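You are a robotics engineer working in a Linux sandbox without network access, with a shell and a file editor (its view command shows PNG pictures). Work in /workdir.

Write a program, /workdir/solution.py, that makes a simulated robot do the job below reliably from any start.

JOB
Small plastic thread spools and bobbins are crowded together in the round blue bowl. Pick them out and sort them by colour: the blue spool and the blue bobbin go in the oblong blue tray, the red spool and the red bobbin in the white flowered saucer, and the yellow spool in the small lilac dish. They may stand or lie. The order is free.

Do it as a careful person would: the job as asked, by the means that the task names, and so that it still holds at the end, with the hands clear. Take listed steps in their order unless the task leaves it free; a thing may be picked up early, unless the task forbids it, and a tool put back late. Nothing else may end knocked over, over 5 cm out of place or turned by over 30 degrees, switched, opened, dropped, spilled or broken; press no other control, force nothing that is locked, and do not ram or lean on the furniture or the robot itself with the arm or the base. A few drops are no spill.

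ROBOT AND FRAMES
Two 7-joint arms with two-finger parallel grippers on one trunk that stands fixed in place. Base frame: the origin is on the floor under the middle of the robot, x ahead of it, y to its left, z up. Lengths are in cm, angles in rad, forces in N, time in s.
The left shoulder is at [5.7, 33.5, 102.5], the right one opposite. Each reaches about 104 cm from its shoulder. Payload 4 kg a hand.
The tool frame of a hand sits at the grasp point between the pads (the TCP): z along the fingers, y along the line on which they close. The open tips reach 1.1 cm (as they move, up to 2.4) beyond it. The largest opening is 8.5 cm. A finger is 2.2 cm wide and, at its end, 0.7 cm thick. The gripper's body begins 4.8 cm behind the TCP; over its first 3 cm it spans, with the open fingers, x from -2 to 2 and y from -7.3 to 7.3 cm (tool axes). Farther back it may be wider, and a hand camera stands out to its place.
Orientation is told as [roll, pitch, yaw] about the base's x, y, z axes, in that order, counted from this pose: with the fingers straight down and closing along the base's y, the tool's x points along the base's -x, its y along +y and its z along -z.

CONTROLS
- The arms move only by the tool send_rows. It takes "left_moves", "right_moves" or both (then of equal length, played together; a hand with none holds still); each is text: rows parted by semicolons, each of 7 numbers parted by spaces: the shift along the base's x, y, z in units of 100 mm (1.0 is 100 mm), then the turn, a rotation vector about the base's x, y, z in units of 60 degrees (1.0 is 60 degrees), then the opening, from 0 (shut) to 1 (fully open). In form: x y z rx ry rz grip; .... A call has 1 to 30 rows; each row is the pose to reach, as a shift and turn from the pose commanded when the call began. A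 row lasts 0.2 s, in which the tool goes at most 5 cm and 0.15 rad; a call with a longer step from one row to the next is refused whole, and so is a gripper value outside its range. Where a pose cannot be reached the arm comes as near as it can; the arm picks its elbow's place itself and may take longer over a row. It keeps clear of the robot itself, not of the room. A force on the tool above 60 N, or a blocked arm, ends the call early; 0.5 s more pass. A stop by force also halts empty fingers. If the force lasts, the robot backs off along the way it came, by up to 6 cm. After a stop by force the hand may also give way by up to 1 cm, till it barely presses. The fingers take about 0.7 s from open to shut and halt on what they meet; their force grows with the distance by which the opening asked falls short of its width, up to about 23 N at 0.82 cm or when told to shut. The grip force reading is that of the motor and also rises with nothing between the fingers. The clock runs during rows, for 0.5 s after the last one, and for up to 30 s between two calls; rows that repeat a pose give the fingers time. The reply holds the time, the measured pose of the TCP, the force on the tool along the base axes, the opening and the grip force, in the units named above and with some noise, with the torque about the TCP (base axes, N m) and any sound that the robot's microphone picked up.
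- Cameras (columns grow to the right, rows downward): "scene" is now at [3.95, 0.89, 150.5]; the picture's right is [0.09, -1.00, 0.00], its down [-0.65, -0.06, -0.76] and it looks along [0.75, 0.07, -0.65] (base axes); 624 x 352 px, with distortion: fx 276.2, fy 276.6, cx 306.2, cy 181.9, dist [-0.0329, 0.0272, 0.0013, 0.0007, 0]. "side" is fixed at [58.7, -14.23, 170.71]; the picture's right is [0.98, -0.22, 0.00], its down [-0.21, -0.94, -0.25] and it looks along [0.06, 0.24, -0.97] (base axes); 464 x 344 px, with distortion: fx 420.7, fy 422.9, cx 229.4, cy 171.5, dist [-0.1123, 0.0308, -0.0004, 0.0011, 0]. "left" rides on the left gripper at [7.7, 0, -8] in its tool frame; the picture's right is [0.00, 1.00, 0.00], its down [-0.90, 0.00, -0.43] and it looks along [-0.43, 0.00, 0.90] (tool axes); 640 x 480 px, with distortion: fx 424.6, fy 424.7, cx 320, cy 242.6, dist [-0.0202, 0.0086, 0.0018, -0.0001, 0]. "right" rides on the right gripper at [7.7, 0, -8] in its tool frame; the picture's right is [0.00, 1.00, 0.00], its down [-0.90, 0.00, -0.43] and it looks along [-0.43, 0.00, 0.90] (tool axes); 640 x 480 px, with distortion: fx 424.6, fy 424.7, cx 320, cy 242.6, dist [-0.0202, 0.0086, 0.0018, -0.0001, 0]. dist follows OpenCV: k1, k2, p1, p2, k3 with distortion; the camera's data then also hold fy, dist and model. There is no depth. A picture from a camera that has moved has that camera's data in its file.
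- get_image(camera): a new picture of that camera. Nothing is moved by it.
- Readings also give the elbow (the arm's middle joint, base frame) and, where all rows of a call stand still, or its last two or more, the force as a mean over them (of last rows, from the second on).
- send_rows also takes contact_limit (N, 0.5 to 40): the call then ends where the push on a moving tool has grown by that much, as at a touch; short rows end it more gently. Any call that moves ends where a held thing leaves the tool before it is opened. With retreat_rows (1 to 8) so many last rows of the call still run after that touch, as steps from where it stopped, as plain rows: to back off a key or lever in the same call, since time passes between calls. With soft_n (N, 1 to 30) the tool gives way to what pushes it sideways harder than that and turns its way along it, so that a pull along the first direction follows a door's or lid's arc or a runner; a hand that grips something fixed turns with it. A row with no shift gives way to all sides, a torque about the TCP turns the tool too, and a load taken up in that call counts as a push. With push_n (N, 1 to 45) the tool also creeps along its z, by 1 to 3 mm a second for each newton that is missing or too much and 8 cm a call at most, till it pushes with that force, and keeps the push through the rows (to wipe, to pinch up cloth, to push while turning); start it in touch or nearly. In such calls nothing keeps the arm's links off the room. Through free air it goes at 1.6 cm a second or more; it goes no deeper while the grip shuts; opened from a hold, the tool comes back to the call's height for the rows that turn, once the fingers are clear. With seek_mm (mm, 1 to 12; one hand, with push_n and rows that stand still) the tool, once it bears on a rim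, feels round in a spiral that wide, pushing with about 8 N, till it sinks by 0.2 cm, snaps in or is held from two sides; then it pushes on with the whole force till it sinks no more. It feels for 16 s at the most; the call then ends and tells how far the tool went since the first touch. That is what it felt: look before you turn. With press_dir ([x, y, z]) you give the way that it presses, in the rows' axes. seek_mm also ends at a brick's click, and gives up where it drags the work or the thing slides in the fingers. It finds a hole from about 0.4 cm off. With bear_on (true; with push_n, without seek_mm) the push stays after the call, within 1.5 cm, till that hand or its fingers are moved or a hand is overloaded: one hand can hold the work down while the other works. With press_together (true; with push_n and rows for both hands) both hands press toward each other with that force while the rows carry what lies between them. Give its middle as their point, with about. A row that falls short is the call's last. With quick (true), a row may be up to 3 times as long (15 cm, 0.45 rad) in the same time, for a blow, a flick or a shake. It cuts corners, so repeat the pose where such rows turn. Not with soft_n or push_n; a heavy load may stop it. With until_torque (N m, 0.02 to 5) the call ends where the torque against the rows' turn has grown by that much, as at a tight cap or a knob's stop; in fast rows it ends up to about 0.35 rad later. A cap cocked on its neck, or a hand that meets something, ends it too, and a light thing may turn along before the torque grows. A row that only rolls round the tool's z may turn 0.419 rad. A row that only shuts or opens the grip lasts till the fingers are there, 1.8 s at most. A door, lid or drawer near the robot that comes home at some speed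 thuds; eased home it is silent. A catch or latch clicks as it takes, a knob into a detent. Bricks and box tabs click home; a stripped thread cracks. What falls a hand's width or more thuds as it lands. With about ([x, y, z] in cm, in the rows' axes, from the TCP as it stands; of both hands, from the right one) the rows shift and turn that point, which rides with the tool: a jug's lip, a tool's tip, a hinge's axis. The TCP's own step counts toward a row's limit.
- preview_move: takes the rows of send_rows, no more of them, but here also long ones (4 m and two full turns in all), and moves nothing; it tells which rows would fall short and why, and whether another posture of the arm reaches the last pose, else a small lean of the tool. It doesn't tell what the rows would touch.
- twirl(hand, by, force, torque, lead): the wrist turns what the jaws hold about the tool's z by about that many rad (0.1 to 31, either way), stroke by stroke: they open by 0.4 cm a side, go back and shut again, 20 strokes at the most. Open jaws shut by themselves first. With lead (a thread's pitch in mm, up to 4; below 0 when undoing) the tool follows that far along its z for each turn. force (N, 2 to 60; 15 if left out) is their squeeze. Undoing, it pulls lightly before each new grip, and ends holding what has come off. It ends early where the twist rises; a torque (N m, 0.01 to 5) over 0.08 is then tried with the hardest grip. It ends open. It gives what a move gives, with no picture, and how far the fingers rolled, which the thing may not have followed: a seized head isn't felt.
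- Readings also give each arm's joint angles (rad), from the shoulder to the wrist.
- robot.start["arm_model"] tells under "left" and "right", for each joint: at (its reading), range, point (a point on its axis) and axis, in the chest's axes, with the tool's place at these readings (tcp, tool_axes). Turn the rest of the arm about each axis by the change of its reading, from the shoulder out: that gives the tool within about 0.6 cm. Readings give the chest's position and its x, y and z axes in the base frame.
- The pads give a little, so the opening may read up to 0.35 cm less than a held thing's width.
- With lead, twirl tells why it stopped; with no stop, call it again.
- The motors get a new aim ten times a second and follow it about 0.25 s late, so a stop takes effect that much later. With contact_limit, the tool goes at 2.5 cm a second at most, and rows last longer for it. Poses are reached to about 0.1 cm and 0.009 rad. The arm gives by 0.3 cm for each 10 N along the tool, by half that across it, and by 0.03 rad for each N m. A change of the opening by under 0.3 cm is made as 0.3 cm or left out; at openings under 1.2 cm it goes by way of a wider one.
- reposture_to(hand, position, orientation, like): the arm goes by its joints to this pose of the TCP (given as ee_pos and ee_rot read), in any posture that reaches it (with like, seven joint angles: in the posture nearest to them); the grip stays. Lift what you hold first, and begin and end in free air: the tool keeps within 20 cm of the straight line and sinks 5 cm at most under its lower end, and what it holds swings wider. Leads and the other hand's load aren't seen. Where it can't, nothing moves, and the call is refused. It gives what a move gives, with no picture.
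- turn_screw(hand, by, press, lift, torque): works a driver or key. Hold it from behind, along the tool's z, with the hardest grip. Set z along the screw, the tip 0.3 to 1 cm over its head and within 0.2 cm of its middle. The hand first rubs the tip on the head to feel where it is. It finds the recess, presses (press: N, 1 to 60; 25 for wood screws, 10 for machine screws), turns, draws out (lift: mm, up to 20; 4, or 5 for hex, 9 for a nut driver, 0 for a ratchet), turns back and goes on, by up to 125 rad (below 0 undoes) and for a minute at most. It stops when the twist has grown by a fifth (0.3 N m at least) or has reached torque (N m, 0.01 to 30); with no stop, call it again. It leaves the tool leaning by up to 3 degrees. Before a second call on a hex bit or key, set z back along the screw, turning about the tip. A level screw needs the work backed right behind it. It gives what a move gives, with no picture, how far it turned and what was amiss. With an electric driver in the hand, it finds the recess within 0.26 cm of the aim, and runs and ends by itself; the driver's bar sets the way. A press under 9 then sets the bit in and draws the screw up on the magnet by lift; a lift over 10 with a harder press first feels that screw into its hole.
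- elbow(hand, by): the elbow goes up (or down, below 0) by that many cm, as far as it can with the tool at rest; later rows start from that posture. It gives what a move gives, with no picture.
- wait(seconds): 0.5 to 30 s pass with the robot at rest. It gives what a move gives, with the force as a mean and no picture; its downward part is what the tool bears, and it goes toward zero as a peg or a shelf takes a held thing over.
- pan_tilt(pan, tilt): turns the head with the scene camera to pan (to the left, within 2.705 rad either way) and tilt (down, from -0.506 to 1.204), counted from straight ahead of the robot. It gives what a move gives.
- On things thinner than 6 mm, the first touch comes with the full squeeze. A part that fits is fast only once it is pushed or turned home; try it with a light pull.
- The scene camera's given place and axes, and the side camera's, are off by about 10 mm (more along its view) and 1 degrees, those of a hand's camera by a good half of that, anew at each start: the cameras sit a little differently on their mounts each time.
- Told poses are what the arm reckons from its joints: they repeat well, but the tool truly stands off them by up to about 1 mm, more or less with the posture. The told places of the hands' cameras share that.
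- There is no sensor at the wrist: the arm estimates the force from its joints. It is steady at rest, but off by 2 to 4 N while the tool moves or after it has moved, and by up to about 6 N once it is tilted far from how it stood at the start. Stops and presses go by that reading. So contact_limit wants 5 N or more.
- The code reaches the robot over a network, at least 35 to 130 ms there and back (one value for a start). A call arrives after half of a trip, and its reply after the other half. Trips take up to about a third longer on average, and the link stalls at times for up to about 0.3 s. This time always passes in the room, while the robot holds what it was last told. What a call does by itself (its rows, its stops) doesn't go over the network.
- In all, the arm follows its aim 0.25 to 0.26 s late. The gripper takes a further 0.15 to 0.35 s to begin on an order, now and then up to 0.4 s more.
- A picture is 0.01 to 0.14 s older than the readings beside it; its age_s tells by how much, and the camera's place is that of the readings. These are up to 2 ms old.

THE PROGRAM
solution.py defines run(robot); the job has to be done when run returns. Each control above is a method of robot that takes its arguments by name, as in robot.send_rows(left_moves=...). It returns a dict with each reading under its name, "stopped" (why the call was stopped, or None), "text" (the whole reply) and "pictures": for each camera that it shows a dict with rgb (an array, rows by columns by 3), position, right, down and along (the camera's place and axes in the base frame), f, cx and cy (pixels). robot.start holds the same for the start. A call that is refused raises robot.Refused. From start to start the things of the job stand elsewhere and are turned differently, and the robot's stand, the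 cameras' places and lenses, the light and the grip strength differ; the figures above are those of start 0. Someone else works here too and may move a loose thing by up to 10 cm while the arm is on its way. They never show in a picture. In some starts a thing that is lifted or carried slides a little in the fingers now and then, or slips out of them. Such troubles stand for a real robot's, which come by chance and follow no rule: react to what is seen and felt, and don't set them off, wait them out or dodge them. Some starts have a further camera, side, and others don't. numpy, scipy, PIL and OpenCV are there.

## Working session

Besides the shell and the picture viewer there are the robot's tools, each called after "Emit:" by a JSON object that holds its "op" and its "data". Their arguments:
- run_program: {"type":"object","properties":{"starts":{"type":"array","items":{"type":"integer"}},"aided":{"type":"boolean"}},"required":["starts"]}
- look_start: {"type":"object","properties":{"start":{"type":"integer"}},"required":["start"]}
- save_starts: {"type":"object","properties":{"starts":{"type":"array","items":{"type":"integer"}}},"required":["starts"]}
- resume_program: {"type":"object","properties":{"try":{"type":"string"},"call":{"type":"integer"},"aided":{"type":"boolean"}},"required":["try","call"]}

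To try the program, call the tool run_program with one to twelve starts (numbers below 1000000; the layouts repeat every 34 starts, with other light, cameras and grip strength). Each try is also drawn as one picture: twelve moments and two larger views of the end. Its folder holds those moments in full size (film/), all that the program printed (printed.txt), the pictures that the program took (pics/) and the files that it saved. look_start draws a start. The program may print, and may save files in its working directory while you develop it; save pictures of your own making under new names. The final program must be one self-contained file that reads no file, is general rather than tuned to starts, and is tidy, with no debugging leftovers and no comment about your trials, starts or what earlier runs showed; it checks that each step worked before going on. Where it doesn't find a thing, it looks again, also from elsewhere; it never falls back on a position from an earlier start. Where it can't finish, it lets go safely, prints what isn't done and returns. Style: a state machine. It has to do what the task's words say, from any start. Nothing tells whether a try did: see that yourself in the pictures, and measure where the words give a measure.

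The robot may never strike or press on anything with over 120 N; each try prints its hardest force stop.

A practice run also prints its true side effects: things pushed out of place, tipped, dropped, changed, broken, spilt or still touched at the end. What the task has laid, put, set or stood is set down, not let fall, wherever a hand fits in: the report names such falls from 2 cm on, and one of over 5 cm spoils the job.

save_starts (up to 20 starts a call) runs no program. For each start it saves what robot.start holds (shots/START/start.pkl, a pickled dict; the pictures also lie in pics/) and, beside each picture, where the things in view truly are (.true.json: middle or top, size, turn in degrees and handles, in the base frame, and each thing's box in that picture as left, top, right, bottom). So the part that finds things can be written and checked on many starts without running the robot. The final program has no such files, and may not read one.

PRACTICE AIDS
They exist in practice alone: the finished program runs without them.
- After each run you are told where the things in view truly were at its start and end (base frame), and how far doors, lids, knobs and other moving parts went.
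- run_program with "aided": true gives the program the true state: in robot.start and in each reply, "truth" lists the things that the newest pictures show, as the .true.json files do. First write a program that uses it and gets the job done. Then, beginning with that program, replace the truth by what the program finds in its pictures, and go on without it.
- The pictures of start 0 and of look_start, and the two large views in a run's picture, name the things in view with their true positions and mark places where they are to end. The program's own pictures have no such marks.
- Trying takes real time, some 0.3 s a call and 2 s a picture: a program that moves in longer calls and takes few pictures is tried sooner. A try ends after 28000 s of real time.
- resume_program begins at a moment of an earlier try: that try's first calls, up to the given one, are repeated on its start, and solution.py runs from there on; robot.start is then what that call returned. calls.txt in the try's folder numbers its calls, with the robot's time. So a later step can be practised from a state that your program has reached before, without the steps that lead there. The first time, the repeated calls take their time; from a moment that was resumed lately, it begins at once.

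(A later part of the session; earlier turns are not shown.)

Emit:
{"op": "run_program", "data": {"starts": [1,2,3,4,5,6,7,8,9,10,11,12], "aided": true}}

```text
start 1: the program ran to its end; ended at 158 s after 96 calls; force stops 0; side effects: none; picture: runs/006_start1/film.png
truly, at the start (base frame, cm): thread spool middle [64.4, -7.9, 78.1], turned -90.0 degrees; bobbin tray top [70.0, -23.8, 75.2], turned 16.0 degrees; thread spool middle [64.4, -2.5, 78.1], turned -90.0 degrees; pin saucer top [66.9, 19.6, 75.6], turned 110.0 degrees; thread spool middle [66.7, -5.2, 78.1], turned -90.0 degrees; lilac dish top [76.9, -12.4, 75.4], turned -176.0 degrees; wound bobbin middle [61.5, -6.8, 76.0], turned -90.0 degrees; wound bobbin middle [61.5, -3.6, 76.0], turned -90.0 degrees; flowered saucer middle [66.9, 19.6, 76.4], turned 110.0 degrees; button bowl middle [64.0, -5.2, 76.7], turned -90.0 degrees; thread spool middle [77.5, 4.8, 77.7], turned -90.0 degrees; bobbin tray middle [70.0, -23.8, 75.8], turned 16.0 degrees; lint roller middle [85.0, 32.0, 77.6], turned -87.0 degrees
truly, at the end (base frame, cm): thread spool middle [70.6, -26.0, 78.1], turned -152.0 degrees; bobbin tray top [70.0, -23.8, 75.2], turned 16.0 degrees; thread spool middle [65.6, 19.3, 78.4], turned -37.0 degrees; pin saucer top [66.9, 19.6, 75.6], turned 110.0 degrees; thread spool middle [76.9, -12.3, 78.1], turned -73.0 degrees; lilac dish top [76.9, -12.4, 75.4], turned -176.0 degrees; wound bobbin middle [61.5, -6.8, 76.0], turned -90.0 degrees; wound bobbin middle [67.6, 17.2, 76.2], turned -147.0 degrees; flowered saucer middle [66.9, 19.6, 76.4], turned 110.0 degrees; bobbin tray middle [70.0, -23.8, 75.8], turned 16.0 degrees; button bowl middle [64.0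, -5.2, 76.7], turned -90.0 degrees; lilac dish middle [76.9, -12.4, 76.1], turned -176.0 degrees; lint roller middle [85.0, 32.0, 77.6], turned -87.0 degrees; thread spool middle [77.5, 4.8, 77.7], turned -90.0 degrees
.5], 'yaw': -90.0, 'tilt': 0, 'foot_top_z': [75.0, 80.5]}
spool blue right Grip(pose=Pose(at=array([64.32970735, -8.09312747, 80.56701839]), bearing=69.99999999999999, lean=15, roll=-0.0), opening=4.2, clearance=0.7253613572172166, cost=-5.7001976138410635)
grip 2.53 40.9
   rel Grip(pose=Pose(at=array([ 70.45731254, -26.13015045,  80.41701839]), bearing=6.459775154994163, lean=14.999999999999998, roll=0), opening=3.9000000000000004, clearance=0.5, cost=np.float64(-6.699999999999999))
   held off [array([-0.1,  0. ,  0.1])] 2.53
   held off [array([-0.1,  0.1,  0.1])] 2.53
   touch [ 0.01 -0.04  0.14]
spool red left Grip(pose=Pose(at=array([64.32970735, -2.30687253, 80.56701839]), bearing=-70.00000000000003, lean=15, roll=0.0), opening=4.2, clearance=0.7253613572172131, cost=-5.748921680773564)
grip 2.53 40.8
   rel Grip(pose=Pose(at=array([65.57251665, 19.23751716, 80.81701839]), bearing=-13.489444291930267, lean=15.000000000000002, roll=0), opening=3.9000000000000004, clearance=1.4508618128546908, cost=np.float64(-9.690861812854692))
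   held off [array([-0.1,  0. ,  0. ])] 2.53
   held off [array([-0.1,  0. ,  0. ])] 2.53
   touch [-0.02 -0.07 -0.02]
spool yellow right Grip(pose=Pose(at=array([66.56211017, -5.2       , 79.98201207]), bearing=-2.842170943040401e-14, lean=10, roll=0.0), opening=4.2, clearance=0.9013878188659974, cost=-8.452201111795128)
grip 2.69 40.7
   rel Grip(pose=Pose(at=array([ 76.76777614, -12.43912102,  80.03201207]), bearing=16.48188535546706, lean=9.999999999999998, roll=0), opening=3.4000000000000004, clearance=0.6363961030678928, cost=np.float64(-7.700357133746821))
   held off [array([0. , 0.1, 0. ])] 2.69
   held off [array([0. , 0.1, 0.1])] 2.69
   touch [-0.01  0.03 -0.06]
bobbin red right Grip(pose=Pose(at=array([61.94162929, -4.81336651, 78.23648924]), bearing=110.00000000000001, lean=30, roll=-0.0), opening=2.6, clearance=0.4609772228646444, cost=-2.6699427098592357)
grip 1.89 40.2
   rel Grip(pose=Pose(at=array([67.69928879, 18.75250319, 78.43648924]), bearing=-5.534127293769579, lean=29.999999999999996, roll=0), opening=3.2, clearance=0.09958723639026479, cost=np.float64(-1.6765863849092726))
   held off [array([0. , 0. , 0.1])] 1.89
STOP 135.3 the arm fell short [66.8  14.82 84.57]
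   held off [array([-0.2,  0.1, -0. ])] 1.89
NEW bobbin {'name': 'wound bobbin', 'centre': [67.6, 17.2, 76.2], 'size': [2.0, 2.0, 1.2], 'yaw': -147.0, 'tilt': 1, 'foot_top_z': [75.6, 76.8]}
STOP 139.2 the arm fell short [66.66 14.75 88.42]

start 2: the program ran to its end; ended at 161 s after 96 calls; force stops 0; side effects: none; picture: runs/006_start2/film.png
truly, at the start (base frame, cm): thread spool middle [64.4, 2.1, 78.1], turned -90.0 degrees; bobbin tray top [67.8, -13.6, 75.2], turned 50.0 degrees; thread spool middle [64.4, 7.5, 78.1], turned -90.0 degrees; pin saucer top [65.1, 30.9, 75.6], turned 71.0 degrees; thread spool middle [66.7, 4.8, 78.1], turned -90.0 degrees; lilac dish top [77.0, -0.2, 75.4], turned -90.0 degrees; wound bobbin middle [61.5, 3.2, 76.0], turned -90.0 degrees; wound bobbin middle [61.5, 6.4, 76.0], turned -90.0 degrees; bobbin tray middle [67.8, -13.6, 75.8], turned 50.0 degrees; flowered saucer middle [65.1, 30.9, 76.4], turned 71.0 degrees; button bowl middle [64.0, 4.8, 76.7], turned -90.0 degrees
truly, at the end (base frame, cm): thread spool middle [69.6, -15.1, 78.1], turned -142.0 degrees; bobbin tray top [67.8, -13.6, 75.2], turned 51.0 degrees; thread spool middle [65.7, 29.8, 78.4], turned -26.0 degrees; pin saucer top [65.1, 30.9, 75.6], turned 71.0 degrees; thread spool middle [77.0, -0.2, 78.1], turned -65.0 degrees; lilac dish top [77.0, -0.2, 75.4], turned -90.0 degrees; wound bobbin middle [61.5, 3.2, 76.0], turned -90.0 degrees; wound bobbin middle [63.3, 28.3, 76.4], turned -162.0 degrees; flowered saucer middle [65.1, 30.9, 76.4], turned 71.0 degrees; bobbin tray middle [67.8, -13.6, 75.8], turned 51.0 degrees; button bowl middle [64.0, 4.8, 76.7], turned -90.0 degrees; thread spool middle [77.5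, 14.8, 77.7], turned -90.0 degrees; lint roller middle [85.0, 42.0, 77.6], turned -87.0 degrees
75.4, 76.6]}
NEW spool {'name': 'thread spool', 'centre': [77.5, 14.8, 77.7], 'size': [2.7, 2.7, 5.5], 'yaw': -90.0, 'tilt': 0, 'foot_top_z': [75.0, 80.5]}
spool blue right Grip(pose=Pose(at=array([64.32970735,  1.90687253, 80.56701839]), bearing=70.0, lean=15, roll=-0.0), opening=4.2, clearance=0.7253613572172148, cost=-5.7474736691954975)
grip 2.48 23.8
   rel Grip(pose=Pose(at=array([ 69.44108142, -15.19980897,  80.41701839]), bearing=16.136116507321542, lean=14.999999999999998, roll=0), opening=3.9000000000000004, clearance=0.5, cost=np.float64(-6.699999999999999))
   held off [array([0. , 0. , 0.1])] 2.48
   held off [array([-0. , -0.1,  0. ])] 2.48
   touch [0.01 0.03 0.15]
spool red left Grip(pose=Pose(at=array([64.32970735,  7.69312747, 80.56701839]), bearing=-70.00000000000001, lean=15, roll=0.0), opening=4.2, clearance=0.7253613572172148, cost=-5.702897050381451)
grip 2.48 23.6
   rel Grip(pose=Pose(at=array([65.42091847, 29.83418403, 80.81701839]), bearing=-3.5530893936212125, lean=14.999999999999996, roll=0), opening=3.9000000000000004, clearance=1.4508618128546908, cost=np.float64(-9.69086181285469))
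   held off [array([0. , 0. , 0.1])] 2.48
   held off [array([ 0.1, -0. ,  0. ])] 2.48
   touch [ 0.01 -0.01  0.01]
spool yellow right Grip(pose=Pose(at=array([66.49447804,  4.8       , 79.96701839]), bearing=0.0, lean=15, roll=0.0), opening=4.2, clearance=0.873212459828649, cost=-8.011542478352217)
grip 2.69 24.1
   rel Grip(pose=Pose(at=array([76.8139912 , -0.2874071 , 80.01701839]), bearing=25.169225016032843, lean=15.000000000000002, roll=0), opening=3.4000000000000004, clearance=0.6403124237432849, cost=np.float64(-7.743436661176133))
   held off [array([-0.1,  0. ,  0. ])] 2.69
   held off [array([ 0. , -0.1,  0.1])] 2.69
   touch [-0.04  0.01 -0.1 ]
bobbin red right Grip(pose=Pose(at=array([61.94162929,  5.18663349, 78.23648924]), bearing=110.0, lean=30, roll=-0.0), opening=2.6, clearance=0.4609772228646444, cost=-2.7155658664695377)
grip 1.87 23.7
   rel Grip(pose=Pose(at=array([61.95065692, 29.18724796, 78.43648924]), bearing=33.06562901023478, lean=29.999999999999996, roll=0), opening=3.2, clearance=-0.0011382135971633733, cost=np.float64(-0.7511122753180212))
   held off [array([ 0.1,  0. , -0. ])] 1.87
STOP 133.7 the arm fell short [61.97 27.46 84.75]
   held off [array([0.1, 0. , 0.1])] 1.87
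NEW bobbin {'name': 'wound bobbin', 'centre': [63.3, 28.3, 76.4], 'size': [2.0, 2.0, 1.2], 'yaw': -162.0, 'tilt': 9, 'foot_top_z': [75.6, 77.2]}

start 3: the program ran to its end; ended at 174 s after 104 calls; force stops 0; side effects: none; picture: runs/006_start3/film.png
truly, at the start (base frame, cm): thread spool middle [69.4, -2.9, 78.1], turned -90.0 degrees; bobbin tray top [78.7, -16.3, 75.2], turned 42.0 degrees; thread spool middle [69.4, 2.5, 78.1], turned -90.0 degrees; pin saucer top [75.9, 20.7, 75.6], turned -174.0 degrees; thread spool middle [71.7, -0.2, 78.1], turned -90.0 degrees; lilac dish top [81.6, -2.4, 75.4], turned -110.0 degrees; wound bobbin middle [66.5, -1.8, 76.0], turned -90.0 degrees; wound bobbin middle [66.5, 1.4, 76.0], turned -90.0 degrees; button bowl middle [69.0, -0.2, 76.7], turned -90.0 degrees; flowered saucer middle [75.9, 20.7, 76.4], turned -174.0 degrees
truly, at the end (base frame, cm): thread spool middle [80.3, -18.0, 78.1], turned -147.0 degrees; bobbin tray top [78.7, -16.3, 75.2], turned 42.0 degrees; thread spool middle [77.1, 20.8, 78.4], turned -31.0 degrees; pin saucer top [75.9, 20.7, 75.6], turned -174.0 degrees; thread spool middle [81.6, -2.3, 78.1], turned -68.0 degrees; lilac dish top [81.6, -2.4, 75.4], turned -110.0 degrees; wound bobbin middle [69.8, 1.9, 76.0], turned -98.0 degrees; wound bobbin middle [74.1, 22.1, 76.2], turned -79.0 degrees; flowered saucer middle [75.9, 20.7, 76.4], turned -174.0 degrees; bobbin tray middle [78.7, -16.3, 75.8], turned 42.0 degrees; button bowl middle [69.0, -0.2, 76.7], turned -90.0 degrees
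80.5]}
spool blue right Grip(pose=Pose(at=array([69.32970735, -3.09312747, 80.56701839]), bearing=69.99999999999999, lean=15, roll=-0.0), opening=4.2, clearance=0.7253613572172157, cost=-5.713524273897409)
grip 2.52 44.4
   rel Grip(pose=Pose(at=array([ 80.10468734, -18.12534859,  80.41701839]), bearing=11.735237135703343, lean=14.999999999999998, roll=0), opening=3.9000000000000004, clearance=0.5, cost=np.float64(-6.7))
   held off [array([0. , 0. , 0.1])] 2.52
   held off [array([-0., -0.,  0.])] 2.52
   touch [0.01 0.06 0.15]
spool red left Grip(pose=Pose(at=array([69.32970735,  2.69312747, 80.56701839]), bearing=-70.00000000000003, lean=15, roll=0.0), opening=4.2, clearance=0.7253613572172131, cost=-5.715231790283144)
grip 2.52 44.8
   rel Grip(pose=Pose(at=array([76.89109743, 20.86152174, 80.81701839]), bearing=-10.112988981952686, lean=15.000000000000002, roll=0), opening=3.9000000000000004, clearance=1.4508618128546908, cost=np.float64(-9.690861812854694))
   held off [array([0., 0., 0.])] 2.52
   held off [array([0. , 0.1, 0.1])] 2.52
   touch [0.01 0.03 0.06]
spool yellow right Grip(pose=Pose(at=array([71.18957787, -0.2       , 79.80829741]), bearing=-1.0658141036401503e-14, lean=40, roll=0.0), opening=4.2, clearance=0.9300537618869138, cost=-7.868829340325616)
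grip 2.68 45.1
   rel Grip(pose=Pose(at=array([81.12795671, -2.59418003, 79.85829741]), bearing=22.36033692575615, lean=40.0, roll=0), opening=3.4000000000000004, clearance=0.65, cost=np.float64(-7.8500000000000005))
   held off [array([0., 0., 0.])] 2.68
   held off [array([0. , 0.1, 0. ])] 2.68
   touch [-0.01 -0.03 -0.01]
bobbin red left Grip(pose=Pose(at=array([66.38196046,  1.54067405, 78.0989797 ]), bearing=-50.00000000000004, lean=5, roll=0.0), opening=2.6, clearance=0.18027756377319948, cost=-1.5506505562902735)
grip 2.04 44.5
   rel Grip(pose=Pose(at=array([73.97080062, 22.26416558, 78.2989797 ]), bearing=-39.468155540965185, lean=5.0, roll=0), opening=3.2, clearance=0.20615528128088303, cost=np.float64(-2.9422504689949993))
   held off [array([ 0. ,  0. , -0.1])] 2.04
   held off [array([-0. , -0. , -0.1])] 2.04
   touch [ 0.01 -0.    0.04]
bobbin blue right Grip(pose=Pose(at=array([66.16917913, -1.99099952, 78.16642418]), bearing=30.000000000000004, lean=10, roll=-0.0), opening=2.6, clearance=0.40311288741492746, cost=-3.8201048950120553)
NEW bobbin {'name': 'wound bobbin', 'centre': [69.8, 1.9, 76.0], 'size': [2.0, 2.0, 1.2], 'yaw': -98.0, 'tilt': 0, 'foot_top_z': [75.4, 76.6]}

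start 4: the program ran to its end; ended at 162 s after 96 calls; force stops 0; side effects: none; picture: runs/006_start4/film.png
truly, at the start (base frame, cm): thread spool middle [64.4, 2.1, 78.1], turned -90.0 degrees; bobbin tray top [69.8, -11.2, 75.2], turned -79.0 degrees; thread spool middle [64.4, 7.5, 78.1], turned -90.0 degrees; pin saucer top [66.2, 30.3, 75.6], turned -165.0 degrees; thread spool middle [66.7, 4.8, 78.1], turned -90.0 degrees; lilac dish top [75.5, 0.5, 75.4], turned 93.0 degrees; wound bobbin middle [61.5, 3.2, 76.0], turned -90.0 degrees; wound bobbin middle [61.5, 6.4, 76.0], turned -90.0 degrees; flowered saucer middle [66.2, 30.3, 76.4], turned -165.0 degrees; bobbin tray middle [69.8, -11.2, 75.8], turned -79.0 degrees; button bowl middle [64.0, 4.8, 76.7], turned -90.0 degrees
truly, at the end (base frame, cm): thread spool middle [67.5, -11.6, 78.1], turned -139.0 degrees; bobbin tray top [69.8, -11.2, 75.2], turned -79.0 degrees; thread spool middle [66.6, 29.2, 78.4], turned -25.0 degrees; pin saucer top [66.2, 30.3, 75.6], turned -165.0 degrees; thread spool middle [75.5, 0.6, 78.1], turned -115.0 degrees; lilac dish top [75.5, 0.5, 75.4], turned 93.0 degrees; wound bobbin middle [61.5, 3.2, 76.0], turned -90.0 degrees; wound bobbin middle [64.0, 28.3, 76.3], turned -165.0 degrees; flowered saucer middle [66.2, 30.3, 76.4], turned -165.0 degrees; bobbin tray middle [69.8, -11.2, 75.8], turned -79.0 degrees; button bowl middle [64.0, 4.8, 76.7], turned -90.0 degrees; thread spool middle [77.5, 14.8, 77.7], turned -90.0 degrees; lint roller middle [85.0, 42.0, 77.6], turned -87.0 degrees
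.6]}
NEW spool {'name': 'thread spool', 'centre': [77.5, 14.8, 77.7], 'size': [2.7, 2.7, 5.5], 'yaw': -90.0, 'tilt': 0, 'foot_top_z': [75.0, 80.5]}
spool blue right Grip(pose=Pose(at=array([64.32970735,  1.90687253, 80.56701839]), bearing=70.0, lean=15, roll=-0.0), opening=4.2, clearance=0.7253613572172148, cost=-5.747142900511721)
grip 2.52 41.6
   rel Grip(pose=Pose(at=array([ 67.25045286, -11.72680443,  80.41701839]), bearing=19.57638079214472, lean=14.999999999999998, roll=0), opening=3.9000000000000004, clearance=0.5, cost=np.float64(-6.699999999999998))
   held off [array([-0.1,  0.1,  0.1])] 2.52
   held off [array([-0. ,  0.1,  0.1])] 2.52
   touch [0.03 0.01 0.11]
spool red left Grip(pose=Pose(at=array([64.32970735,  7.69312747, 80.56701839]), bearing=-70.00000000000004, lean=15, roll=0.0), opening=4.2, clearance=0.725361357217214, cost=-5.7016953429949835)
grip 2.52 41.7
   rel Grip(pose=Pose(at=array([66.30556215, 29.15523429, 80.81701839]), bearing=-4.002458988080176, lean=15.000000000000002, roll=0), opening=3.9000000000000004, clearance=1.4508618128546908, cost=np.float64(-9.69086181285469))
   held off [array([0. , 0. , 0.1])] 2.52
   held off [array([-0. , -0. ,  0.1])] 2.52
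   touch [ 0.01 -0.01 -0.08]
spool yellow left Grip(pose=Pose(at=array([66.49447804,  4.8       , 79.96701839]), bearing=-7.105427357601002e-15, lean=15, roll=0.0), opening=4.2, clearance=0.873212459828649, cost=-8.054749035095348)
grip 2.68 41.3
   rel Grip(pose=Pose(at=array([75.31406523,  0.58756447, 80.01701839]), bearing=-25.21771028387491, lean=15.000000000000002, roll=0), opening=3.4000000000000004, clearance=0.6403124237432849, cost=np.float64(-7.743436661176133))
   held off [array([0. , 0. , 0.1])] 2.68
   held off [array([0., 0., 0.])] 2.68
   touch [ 0.05 -0.04 -0.06]
bobbin red right Grip(pose=Pose(at=array([61.94162929,  5.18663349, 78.23648924]), bearing=110.0, lean=30, roll=-0.0), opening=2.6, clearance=0.4609772228646444, cost=-2.7152020714840304)
grip 1.89 41.8
   rel Grip(pose=Pose(at=array([62.88878941, 29.01181826, 78.43648924]), bearing=32.45352594095553, lean=29.999999999999996, roll=0), opening=3.2, clearance=-0.2404679525406499, cost=np.float64(1.8815057395546202))
   held off [array([-0.1,  0. ,  0. ])] 1.89
STOP 136.6 the arm fell short [62.82 27.27 84.81]
   held off [array([-0.1,  0.1,  0. ])] 1.89
NEW bobbin {'name': 'wound bobbin', 'centre': [64.0, 28.3, 76.3], 'size': [2.0, 2.0, 1.2], 'yaw': -165.0, 'tilt': 7, 'foot_top_z': [75.6, 77.1]}

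start 5: the program ran to its end; ended at 181 s after 113 calls; force stops 0; side effects: none; picture: runs/006_start5/film.png
truly, at the start (base frame, cm): thread spool middle [64.4, 2.1, 78.1], turned -90.0 degrees; bobbin tray top [70.0, -16.9, 75.2], turned 155.0 degrees; thread spool middle [64.4, 7.5, 78.1], turned -90.0 degrees; pin saucer top [64.2, 26.8, 75.6], turned 166.0 degrees; thread spool middle [66.7, 4.8, 78.1], turned -90.0 degrees; lilac dish top [77.0, -0.2, 75.4], turned -90.0 degrees; wound bobbin middle [61.5, 3.2, 76.0], turned -90.0 degrees; wound bobbin middle [61.5, 6.4, 76.0], turned -90.0 degrees; flowered saucer middle [64.2, 26.8, 76.4], turned 166.0 degrees; button bowl middle [64.0, 4.8, 76.7], turned -90.0 degrees; thread spool middle [77.5, 14.8, 77.7], turned -90.0 degrees; bobbin tray middle [70.0, -16.9, 75.8], turned 155.0 degrees; lilac dish middle [77.0, -0.2, 76.1], turned -90.0 degrees
truly, at the end (base frame, cm): thread spool middle [69.0, -19.1, 78.1], turned -146.0 degrees; bobbin tray top [70.0, -16.9, 75.2], turned 155.0 degrees; thread spool middle [64.8, 25.8, 78.4], turned -30.0 degrees; pin saucer top [64.2, 26.8, 75.6], turned 166.0 degrees; thread spool middle [76.9, -0.2, 78.1], turned -115.0 degrees; lilac dish top [77.0, -0.2, 75.4], turned -90.0 degrees; wound bobbin middle [71.0, -14.7, 76.0], turned -58.0 degrees; wound bobbin middle [62.1, 25.6, 76.2], turned -171.0 degrees; flowered saucer middle [64.2, 26.8, 76.4], turned 166.0 degrees; bobbin tray middle [70.0, -16.9, 75.8], turned 155.0 degrees; button bowl middle [64.0, 4.8, 76.7], turned -90.0 degrees; thread spool middle [77.5, 14.8, 77.7], turned -90.0 degrees; lint roller middle [85.0, 42.0, 77.6], turned -87.0 degrees
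561)
grip 2.53 25.8
   rel Grip(pose=Pose(at=array([ 68.78537779, -19.12100597,  80.41701839]), bearing=12.895560934181736, lean=14.999999999999998, roll=0), opening=3.9000000000000004, clearance=0.5, cost=np.float64(-6.7))
   held off [array([0. , 0. , 0.1])] 2.53
   held off [array([-0.1, -0. ,  0. ])] 2.53
   touch [0.05 0.03 0.17]
spool red left Grip(pose=Pose(at=array([64.32970735,  7.69312747, 80.56701839]), bearing=-70.00000000000004, lean=15, roll=0.0), opening=4.2, clearance=0.725361357217214, cost=-5.702804364897391)
grip 2.5 27.1
   rel Grip(pose=Pose(at=array([64.6142772 , 25.79818874, 80.81701839]), bearing=-7.489736750026991, lean=15.000000000000002, roll=0), opening=3.9000000000000004, clearance=1.4508618128546908, cost=np.float64(-9.690861812854694))
   held off [array([-0.1,  0. ,  0.1])] 2.5
   held off [array([-0.1, -0.1,  0.1])] 2.5
   touch [-0.04 -0.03 -0.05]
spool yellow left Grip(pose=Pose(at=array([66.18957787,  4.8       , 79.80829741]), bearing=-1.4210854715202004e-14, lean=40, roll=0.0), opening=4.2, clearance=0.9300537618869138, cost=-7.878389996102338)
grip 2.69 26.8
   rel Grip(pose=Pose(at=array([7.65387915e+01, 1.86719879e-02, 7.98582974e+01]), bearing=-25.366950837521458, lean=40.0, roll=0), opening=3.4000000000000004, clearance=0.65, cost=np.float64(-7.8500000000000005))
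   held off [array([0. , 0. , 0.1])] 2.69
   held off [array([ 0.1, -0.1,  0. ])] 2.69
   touch [ 0.04  0.   -0.07]
bobbin red right Grip(pose=Pose(at=array([61.94162929,  5.18663349, 78.23648924]), bearing=110.0, lean=30, roll=-0.0), opening=2.6, clearance=0.4609772228646444, cost=-2.7149384481922287)
grip 1.89 26.1
   rel Grip(pose=Pose(at=array([61.12604988, 24.94320345, 78.43648924]), bearing=31.372020785238234, lean=29.999999999999996, roll=0), opening=3.2, clearance=0.1627503642248853, cost=np.float64(-2.5538261895962973))
   held off [array([-0.1,  0. ,  0. ])] 1.89
   held off [array([-0.1, -0. ,  0. ])] 1.89
   touch [-0.02  0.03  0.11]
bobbin blue right Grip(pose=Pose(at=array([61.34096575,  3.10818154, 78.0989797 ]), bearing=30.00000000000002, lean=5, roll=-0.0), opening=2.6, clearance=0.40311288741492746, cost=-4.113688591465304)
grip 1.95 27.4
   rel Grip(pose=Pose(at=array([ 70.92552722, -14.88562445,  77.8989797 ]), bearing=61.097106181999024, lean=5.0, roll=0), opening=2.7, clearance=0.5, cost=np.float64(-5.569340566629876))
   held off [array([0. , 0. , 0.1])] 1.95
   held off [array([-0.1,  0. ,  0.1])] 1.95
   touch [-0.02 -0.01  0.15]

start 6: the program ran to its end; ended at 173 s after 111 calls; force stops 0; side effects: none; picture: runs/006_start6/film.png
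truly, at the start (base frame, cm): thread spool middle [69.4, -2.9, 78.1], turned -90.0 degrees; bobbin tray top [77.5, -21.6, 75.2], turned -8.0 degrees; thread spool middle [69.4, 2.5, 78.1], turned -90.0 degrees; pin saucer top [70.5, 23.1, 75.6], turned -121.0 degrees; thread spool middle [71.7, -0.2, 78.1], turned -90.0 degrees; lilac dish top [81.4, -2.8, 75.4], turned -95.0 degrees; wound bobbin middle [66.5, -1.8, 76.0], turned -90.0 degrees; wound bobbin middle [66.5, 1.4, 76.0], turned -90.0 degrees; flowered saucer middle [70.5, 23.1, 76.4], turned -121.0 degrees; bobbin tray middle [77.5, -21.6, 75.8], turned -8.0 degrees; button bowl middle [69.0, -0.2, 76.7], turned -90.0 degrees; thread spool middle [82.5, 9.8, 77.7], turned -90.0 degrees
truly, at the end (base frame, cm): thread spool middle [77.1, -24.0, 78.1], turned -151.0 degrees; bobbin tray top [77.5, -21.6, 75.2], turned -8.0 degrees; thread spool middle [71.7, 23.3, 78.4], turned -29.0 degrees; pin saucer top [70.5, 23.0, 75.6], turned -121.0 degrees; thread spool middle [81.4, -2.8, 78.1], turned -68.0 degrees; lilac dish top [81.4, -2.8, 75.4], turned -95.0 degrees; wound bobbin middle [71.9, -10.9, 75.6], turned -110.0 degrees; wound bobbin middle [69.4, 21.0, 76.2], turned -145.0 degrees; flowered saucer middle [70.5, 23.0, 76.4], turned -121.0 degrees; bobbin tray middle [77.5, -21.6, 75.8], turned -8.0 degrees; button bowl middle [69.0, -0.2, 76.7], turned -90.0 degrees
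 left Grip(pose=Pose(at=array([69.32970735,  2.69312747, 80.56701839]), bearing=-70.00000000000003, lean=15, roll=0.0), opening=4.2, clearance=0.7253613572172131, cost=-5.715275503575344)
grip 2.51 25.6
   rel Grip(pose=Pose(at=array([71.46123449, 23.42163335, 80.81701839]), bearing=-8.767595803659395, lean=15.000000000000002, roll=0), opening=3.9000000000000004, clearance=1.4508618128546908, cost=np.float64(-9.690861812854694))
   held off [array([ 0. , -0.1,  0.1])] 2.51
   held off [array([-0.1, -0.1,  0. ])] 2.51
   touch [ 0.02 -0.05  0.02]
spool yellow right Grip(pose=Pose(at=array([71.18957787, -0.2       , 79.80829741]), bearing=-1.0658141036401503e-14, lean=40, roll=0.0), opening=4.2, clearance=0.9300537618869138, cost=-7.869456429620969)
grip 2.67 25.5
   rel Grip(pose=Pose(at=array([80.9269653 , -2.99175224, 79.85829741]), bearing=22.065965954877687, lean=40.0, roll=0), opening=3.4000000000000004, clearance=0.65, cost=np.float64(-7.8500000000000005))
   held off [array([-0.1,  0. ,  0. ])] 2.67
   held off [array([ 0. , -0.1,  0. ])] 2.67
   touch [ 0.   0.  -0.6]
bobbin red right Grip(pose=Pose(at=array([66.94162929,  0.18663349, 78.23648924]), bearing=110.00000000000003, lean=30, roll=-0.0), opening=2.6, clearance=0.4609772228646444, cost=-2.680085609433636)
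grip 1.88 25.8
   rel Grip(pose=Pose(at=array([68.58694666, 20.06238561, 78.43648924]), bearing=55.655958761155865, lean=29.999999999999996, roll=0), opening=3.2, clearance=0.18027756377319948, cost=np.float64(-2.746661551397802))
   held off [array([ 0.,  0., -0.])] 1.88
   held off [array([-0., -0., -0.])] 1.88
   touch [0.08 0.11 0.  ]
bobbin blue right Grip(pose=Pose(at=array([66.34096575, -1.89181846, 78.0989797 ]), bearing=30.00000000000001, lean=5, roll=-0.0), opening=2.6, clearance=0.40311288741492746, cost=-4.11942131610949)
grip 1.95 25.9
   rel Grip(pose=Pose(at=array([ 76.49257838, -18.95496744,  77.8989797 ]), bearing=-33.50952523191057, lean=5.0, roll=0), opening=3.2, clearance=-0.15000000000000002, cost=np.float64(1.1231102876531258))
   held off [array([ 0.1, -0.1,  0.1])] 1.95
STOP 154.1 the arm fell short [ 71.62 -10.93  81.93]
   held off [array([ 0.1, -0.1,  0.1])] 1.95
STOP 157.5 the arm fell short [ 71.54 -10.88  83.23]
NEW bobbin {'name': 'wound bobbin', 'centre': [71.9, -10.9, 75.6], 'size': [2.0, 2.0, 1.2], 'yaw': -110.0, 'tilt': 0, 'foot_top_z': [75.0, 76.2]}
STOP 158.4 the arm fell short [ 71.35 -10.73  84.51]
STOP 165.4 the arm fell short [ 71.3  -10.63  85.62]

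start 7: the program ran to its end; ended at 178 s after 113 calls; force stops 0; side effects: none; picture: runs/006_start7/film.png
truly, at the start (base frame, cm): thread spool middle [74.4, -7.9, 78.1], turned -90.0 degrees; bobbin tray top [76.9, -27.8, 75.2], turned 45.0 degrees; thread spool middle [74.4, -2.5, 78.1], turned -90.0 degrees; pin saucer top [77.6, 18.0, 75.6], turned -28.0 degrees; thread spool middle [76.7, -5.2, 78.1], turned -90.0 degrees; lilac dish top [86.8, -15.7, 75.4], turned -78.0 degrees; wound bobbin middle [71.5, -6.8, 76.0], turned -90.0 degrees; wound bobbin middle [71.5, -3.6, 76.0], turned -90.0 degrees; bobbin tray middle [76.9, -27.8, 75.8], turned 45.0 degrees; button bowl middle [74.0, -5.2, 76.7], turned -90.0 degrees; flowered saucer middle [77.6, 18.0, 76.4], turned -28.0 degrees
truly, at the end (base frame, cm): thread spool middle [78.7, -29.6, 78.1], turned -156.0 degrees; bobbin tray top [76.9, -27.8, 75.2], turned 45.0 degrees; thread spool middle [76.5, 17.6, 78.4], turned -42.0 degrees; pin saucer top [77.6, 18.0, 75.6], turned -28.0 degrees; thread spool middle [86.8, -15.8, 78.1], turned -78.0 degrees; lilac dish top [86.8, -15.7, 75.4], turned -78.0 degrees; wound bobbin middle [74.0, -18.1, 75.6], turned -110.0 degrees; wound bobbin middle [79.8, 18.7, 76.2], turned -21.0 degrees; bobbin tray middle [76.9, -27.8, 75.8], turned 45.0 degrees; flowered saucer middle [77.6, 18.0, 76.4], turned -28.0 degrees; button bowl middle [74.0, -5.2, 76.7], turned -90.0 degrees
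ch [ 0.01 -0.02  0.1 ]
spool red left Grip(pose=Pose(at=array([74.23220452, -2.2093697 , 80.51967714]), bearing=-60.0, lean=25, roll=0.0), opening=4.2, clearance=0.7158910531638177, cost=-5.481696957464996)
grip 2.59 37.9
   rel Grip(pose=Pose(at=array([76.12508766, 17.72308282, 80.76967714]), bearing=-12.726334816711326, lean=25.0, roll=0), opening=3.9000000000000004, clearance=1.4508618128546908, cost=np.float64(-9.690861812854694))
   held off [array([0. , 0. , 0.1])] 2.59
   held off [array([-0.1,  0.1,  0.1])] 2.59
   touch [ 0.02 -0.01  0.01]
spool yellow right Grip(pose=Pose(at=array([76.18957787, -5.2       , 79.80829741]), bearing=-2.4868995751603507e-14, lean=40, roll=0.0), opening=4.2, clearance=0.9300537618869138, cost=-7.899596513438897)
grip 2.68 38.4
   rel Grip(pose=Pose(at=array([ 86.30144461, -15.80942248,  79.85829741]), bearing=12.378946599217231, lean=40.0, roll=0), opening=3.4000000000000004, clearance=0.65, cost=np.float64(-7.8500000000000005))
   held off [array([-0.1, -0.1,  0. ])] 2.68
   held off [array([ 0. , -0.1,  0. ])] 2.68
   touch [-0.   -0.04 -0.09]
bobbin red left Grip(pose=Pose(at=array([71.25445575, -3.30737176, 78.16642418]), bearing=-50.00000000000003, lean=10, roll=0.0), opening=2.6, clearance=0.1118033988749895, cost=-0.5073656524712833)
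grip 2.03 37.6
   rel Grip(pose=Pose(at=array([79.43744622, 18.55063686, 78.36642418]), bearing=18.596188639948522, lean=10.0, roll=0), opening=3.2, clearance=0.3213266862058999, cost=np.float64(-4.208716472587907))
   held off [array([ 0. ,  0. , -0.1])] 2.03
   held off [array([-0.1,  0. ,  0. ])] 2.03
   touch [-0.03 -0.05  0.03]
bobbin blue right Grip(pose=Pose(at=array([71.34096575, -6.89181846, 78.0989797 ]), bearing=30.000000000000004, lean=5, roll=-0.0), opening=2.6, clearance=0.40311288741492746, cost=-4.086832491170041)
grip 1.96 37.8
   rel Grip(pose=Pose(at=array([ 75.9101642 , -26.83419157,  77.8989797 ]), bearing=-39.69145543971717, lean=5.0, roll=0), opening=2.7, clearance=0.47434164902525694, cost=np.float64(-5.467124365372833))
   held off [array([0. , 0. , 0.1])] 1.96
STOP 159.3 the arm fell short [ 73.83 -18.06  81.84]
   held off [array([-0. , -0. ,  0.1])] 1.96
STOP 162.0 the arm fell short [ 73.75 -17.88  83.27]
NEW bobbin {'name': 'wound bobbin', 'centre': [74.0, -18.1, 75.6], 'size': [2.0, 2.0, 1.2], 'yaw': -110.0, 'tilt': 0, 'foot_top_z': [75.0, 76.2]}
STOP 163.0 the arm fell short [ 73.67 -17.79  84.46]
STOP 170.5 the arm fell short [ 73.6  -17.69  85.63]

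start 8: the program ran to its end; ended at 184 s after 112 calls; force stops 0; side effects: none; picture: runs/006_start8/film.png
truly, at the start (base frame, cm): thread spool middle [69.4, -7.9, 78.1], turned -90.0 degrees; bobbin tray top [75.3, -28.2, 75.2], turned -40.0 degrees; thread spool middle [69.4, -2.5, 78.1], turned -90.0 degrees; pin saucer top [69.4, 14.4, 75.6], turned 11.0 degrees; thread spool middle [71.7, -5.2, 78.1], turned -90.0 degrees; lilac dish top [80.8, -12.1, 75.4], turned -101.0 degrees; wound bobbin middle [66.5, -6.8, 76.0], turned -90.0 degrees; wound bobbin middle [66.5, -3.6, 76.0], turned -90.0 degrees; flowered saucer middle [69.4, 14.4, 76.4], turned 11.0 degrees; bobbin tray middle [75.3, -28.2, 75.8], turned -40.0 degrees; button bowl middle [69.0, -5.2, 76.7], turned -90.0 degrees
truly, at the end (base frame, cm): thread spool middle [73.8, -30.2, 78.1], turned -157.0 degrees; bobbin tray top [75.3, -28.2, 75.2], turned -40.0 degrees; thread spool middle [68.6, 13.2, 78.4], turned -38.0 degrees; pin saucer top [69.4, 14.4, 75.6], turned 11.0 degrees; thread spool middle [80.8, -12.2, 78.1], turned -74.0 degrees; lilac dish top [80.8, -12.1, 75.4], turned -101.0 degrees; wound bobbin middle [76.9, -26.4, 76.0], turned -69.0 degrees; wound bobbin middle [69.0, 16.9, 76.3], turned -125.0 degrees; flowered saucer middle [69.4, 14.4, 76.4], turned 11.0 degrees; bobbin tray middle [75.3, -28.2, 75.8], turned -40.0 degrees; button bowl middle [69.0, -5.2, 76.7], turned -90.0 degrees; lilac dish middle [80.8, -12.1, 76.1], turned -101.0 degrees
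g=2.8247601570680505, lean=14.999999999999998, roll=0), opening=3.9000000000000004, clearance=0.5, cost=np.float64(-6.699999999999998))
   held off [array([0. , 0. , 0.1])] 2.51
   held off [array([ 0. , -0.1,  0.1])] 2.51
   touch [-0.01 -0.03  0.15]
spool red left Grip(pose=Pose(at=array([69.32970735, -2.30687253, 80.56701839]), bearing=-70.00000000000003, lean=15, roll=0.0), opening=4.2, clearance=0.7253613572172131, cost=-5.736852643932065)
grip 2.51 37.4
   rel Grip(pose=Pose(at=array([68.53329095, 13.46800047, 80.81701839]), bearing=-17.805405702873657, lean=15.000000000000002, roll=0), opening=3.9000000000000004, clearance=1.4508618128546908, cost=np.float64(-9.69086181285469))
   held off [array([0., 0., 0.])] 2.51
   held off [array([-0., -0.,  0.])] 2.51
   touch [-0.01 -0.07  0.07]
spool yellow right Grip(pose=Pose(at=array([71.49447804, -5.2       , 79.96701839]), bearing=-1.0658141036401503e-14, lean=15, roll=0.0), opening=4.2, clearance=0.873212459828649, cost=-8.066654493967187)
grip 2.67 37.6
   rel Grip(pose=Pose(at=array([ 80.6022631 , -12.15603028,  80.01701839]), bearing=15.820487491769862, lean=15.000000000000002, roll=0), opening=3.4000000000000004, clearance=0.6403124237432849, cost=np.float64(-7.743436661176133))
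   held off [array([ 0. , -0.1,  0.1])] 2.67
   held off [array([ 0. , -0.1,  0.1])] 2.67
   touch [-0.02  0.07 -0.15]
bobbin red right Grip(pose=Pose(at=array([66.94162929, -4.81336651, 78.23648924]), bearing=110.0, lean=30, roll=-0.0), opening=2.6, clearance=0.4609772228646444, cost=-2.6574865505226803)
grip 1.91 37.9
   rel Grip(pose=Pose(at=array([68.81101108, 15.37526203, 78.43648924]), bearing=83.32329525056346, lean=29.999999999999996, roll=0), opening=3.2, clearance=0.12547145740103116, cost=np.float64(-1.9612534719730776))
   held off [array([ 0., -0., -0.])] 1.91
   held off [array([ 0. , -0.1, -0.1])] 1.91
STOP 137.5 the arm fell short [68.81 15.65 80.3 ]
STOP 141.2 the arm fell short [68.78 15.32 85.3 ]
bobbin blue right Grip(pose=Pose(at=array([66.34096575, -6.89181846, 78.0989797 ]), bearing=30.000000000000007, lean=5, roll=-0.0), opening=2.6, clearance=0.40311288741492746, cost=-4.0958728278121646)
grip 1.95 37.2
   rel Grip(pose=Pose(at=array([ 76.72624094, -26.50348656,  77.8989797 ]), bearing=50.644656540180414, lean=5.0, roll=0), opening=2.7, clearance=0.5, cost=np.float64(-5.569375059293247))
   held off [array([ 0.,  0., -0.])] 1.95
   held off [array([ 0.1, -0. ,  0.1])] 1.95
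   touch [0.07 0.1  0.18]

start 9: the program ran to its end; ended at 184 s after 113 calls; force stops 0; side effects: none; picture: runs/006_start9/film.png
truly, at the start (base frame, cm): thread spool middle [64.4, 2.1, 78.1], turned -90.0 degrees; bobbin tray top [64.3, -14.5, 75.2], turned -94.0 degrees; thread spool middle [64.4, 7.5, 78.1], turned -90.0 degrees; pin saucer top [67.3, 21.0, 75.6], turned -179.0 degrees; thread spool middle [66.7, 4.8, 78.1], turned -90.0 degrees; lilac dish top [77.1, -3.8, 75.4], turned -4.0 degrees; wound bobbin middle [61.5, 3.2, 76.0], turned -90.0 degrees; wound bobbin middle [61.5, 6.4, 76.0], turned -90.0 degrees; flowered saucer middle [67.3, 21.0, 76.4], turned -179.0 degrees; button bowl middle [64.0, 4.8, 76.7], turned -90.0 degrees; thread spool middle [77.5, 14.8, 77.7], turned -90.0 degrees; bobbin tray middle [64.3, -14.5, 75.8], turned -94.0 degrees
truly, at the end (base frame, cm): thread spool middle [61.8, -14.3, 78.1], turned -140.0 degrees; bobbin tray top [64.3, -14.5, 75.2], turned -94.0 degrees; thread spool middle [68.0, 21.8, 78.4], turned -32.0 degrees; pin saucer top [67.3, 20.9, 75.6], turned -178.0 degrees; thread spool middle [77.1, -3.7, 78.1], turned -67.0 degrees; lilac dish top [77.1, -3.8, 75.4], turned -4.0 degrees; wound bobbin middle [66.7, -14.7, 76.0], turned -117.0 degrees; wound bobbin middle [65.6, 19.3, 76.2], turned -159.0 degrees; flowered saucer middle [67.3, 20.9, 76.4], turned -178.0 degrees; bobbin tray middle [64.3, -14.5, 75.8], turned -94.0 degrees; button bowl middle [64.0, 4.8, 76.7], turned -90.0 degrees; thread spool middle [77.5, 14.8, 77.7], turned -90.0 degrees; lint roller middle [85.0, 42.0, 77.6], turned -87.0 degrees
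y([ 61.71146499, -14.39933168,  80.41701839]), bearing=18.951597360726705, lean=14.999999999999998, roll=0), opening=3.9000000000000004, clearance=0.5, cost=np.float64(-6.7))
   held off [array([-0.1,  0. ,  0.1])] 2.52
   held off [array([-0.1,  0. ,  0. ])] 2.52
   touch [-0.    0.05  0.15]
spool red left Grip(pose=Pose(at=array([64.32970735,  7.69312747, 80.56701839]), bearing=-70.00000000000003, lean=15, roll=0.0), opening=4.2, clearance=0.725361357217214, cost=-5.7030772052413745)
grip 2.52 29.8
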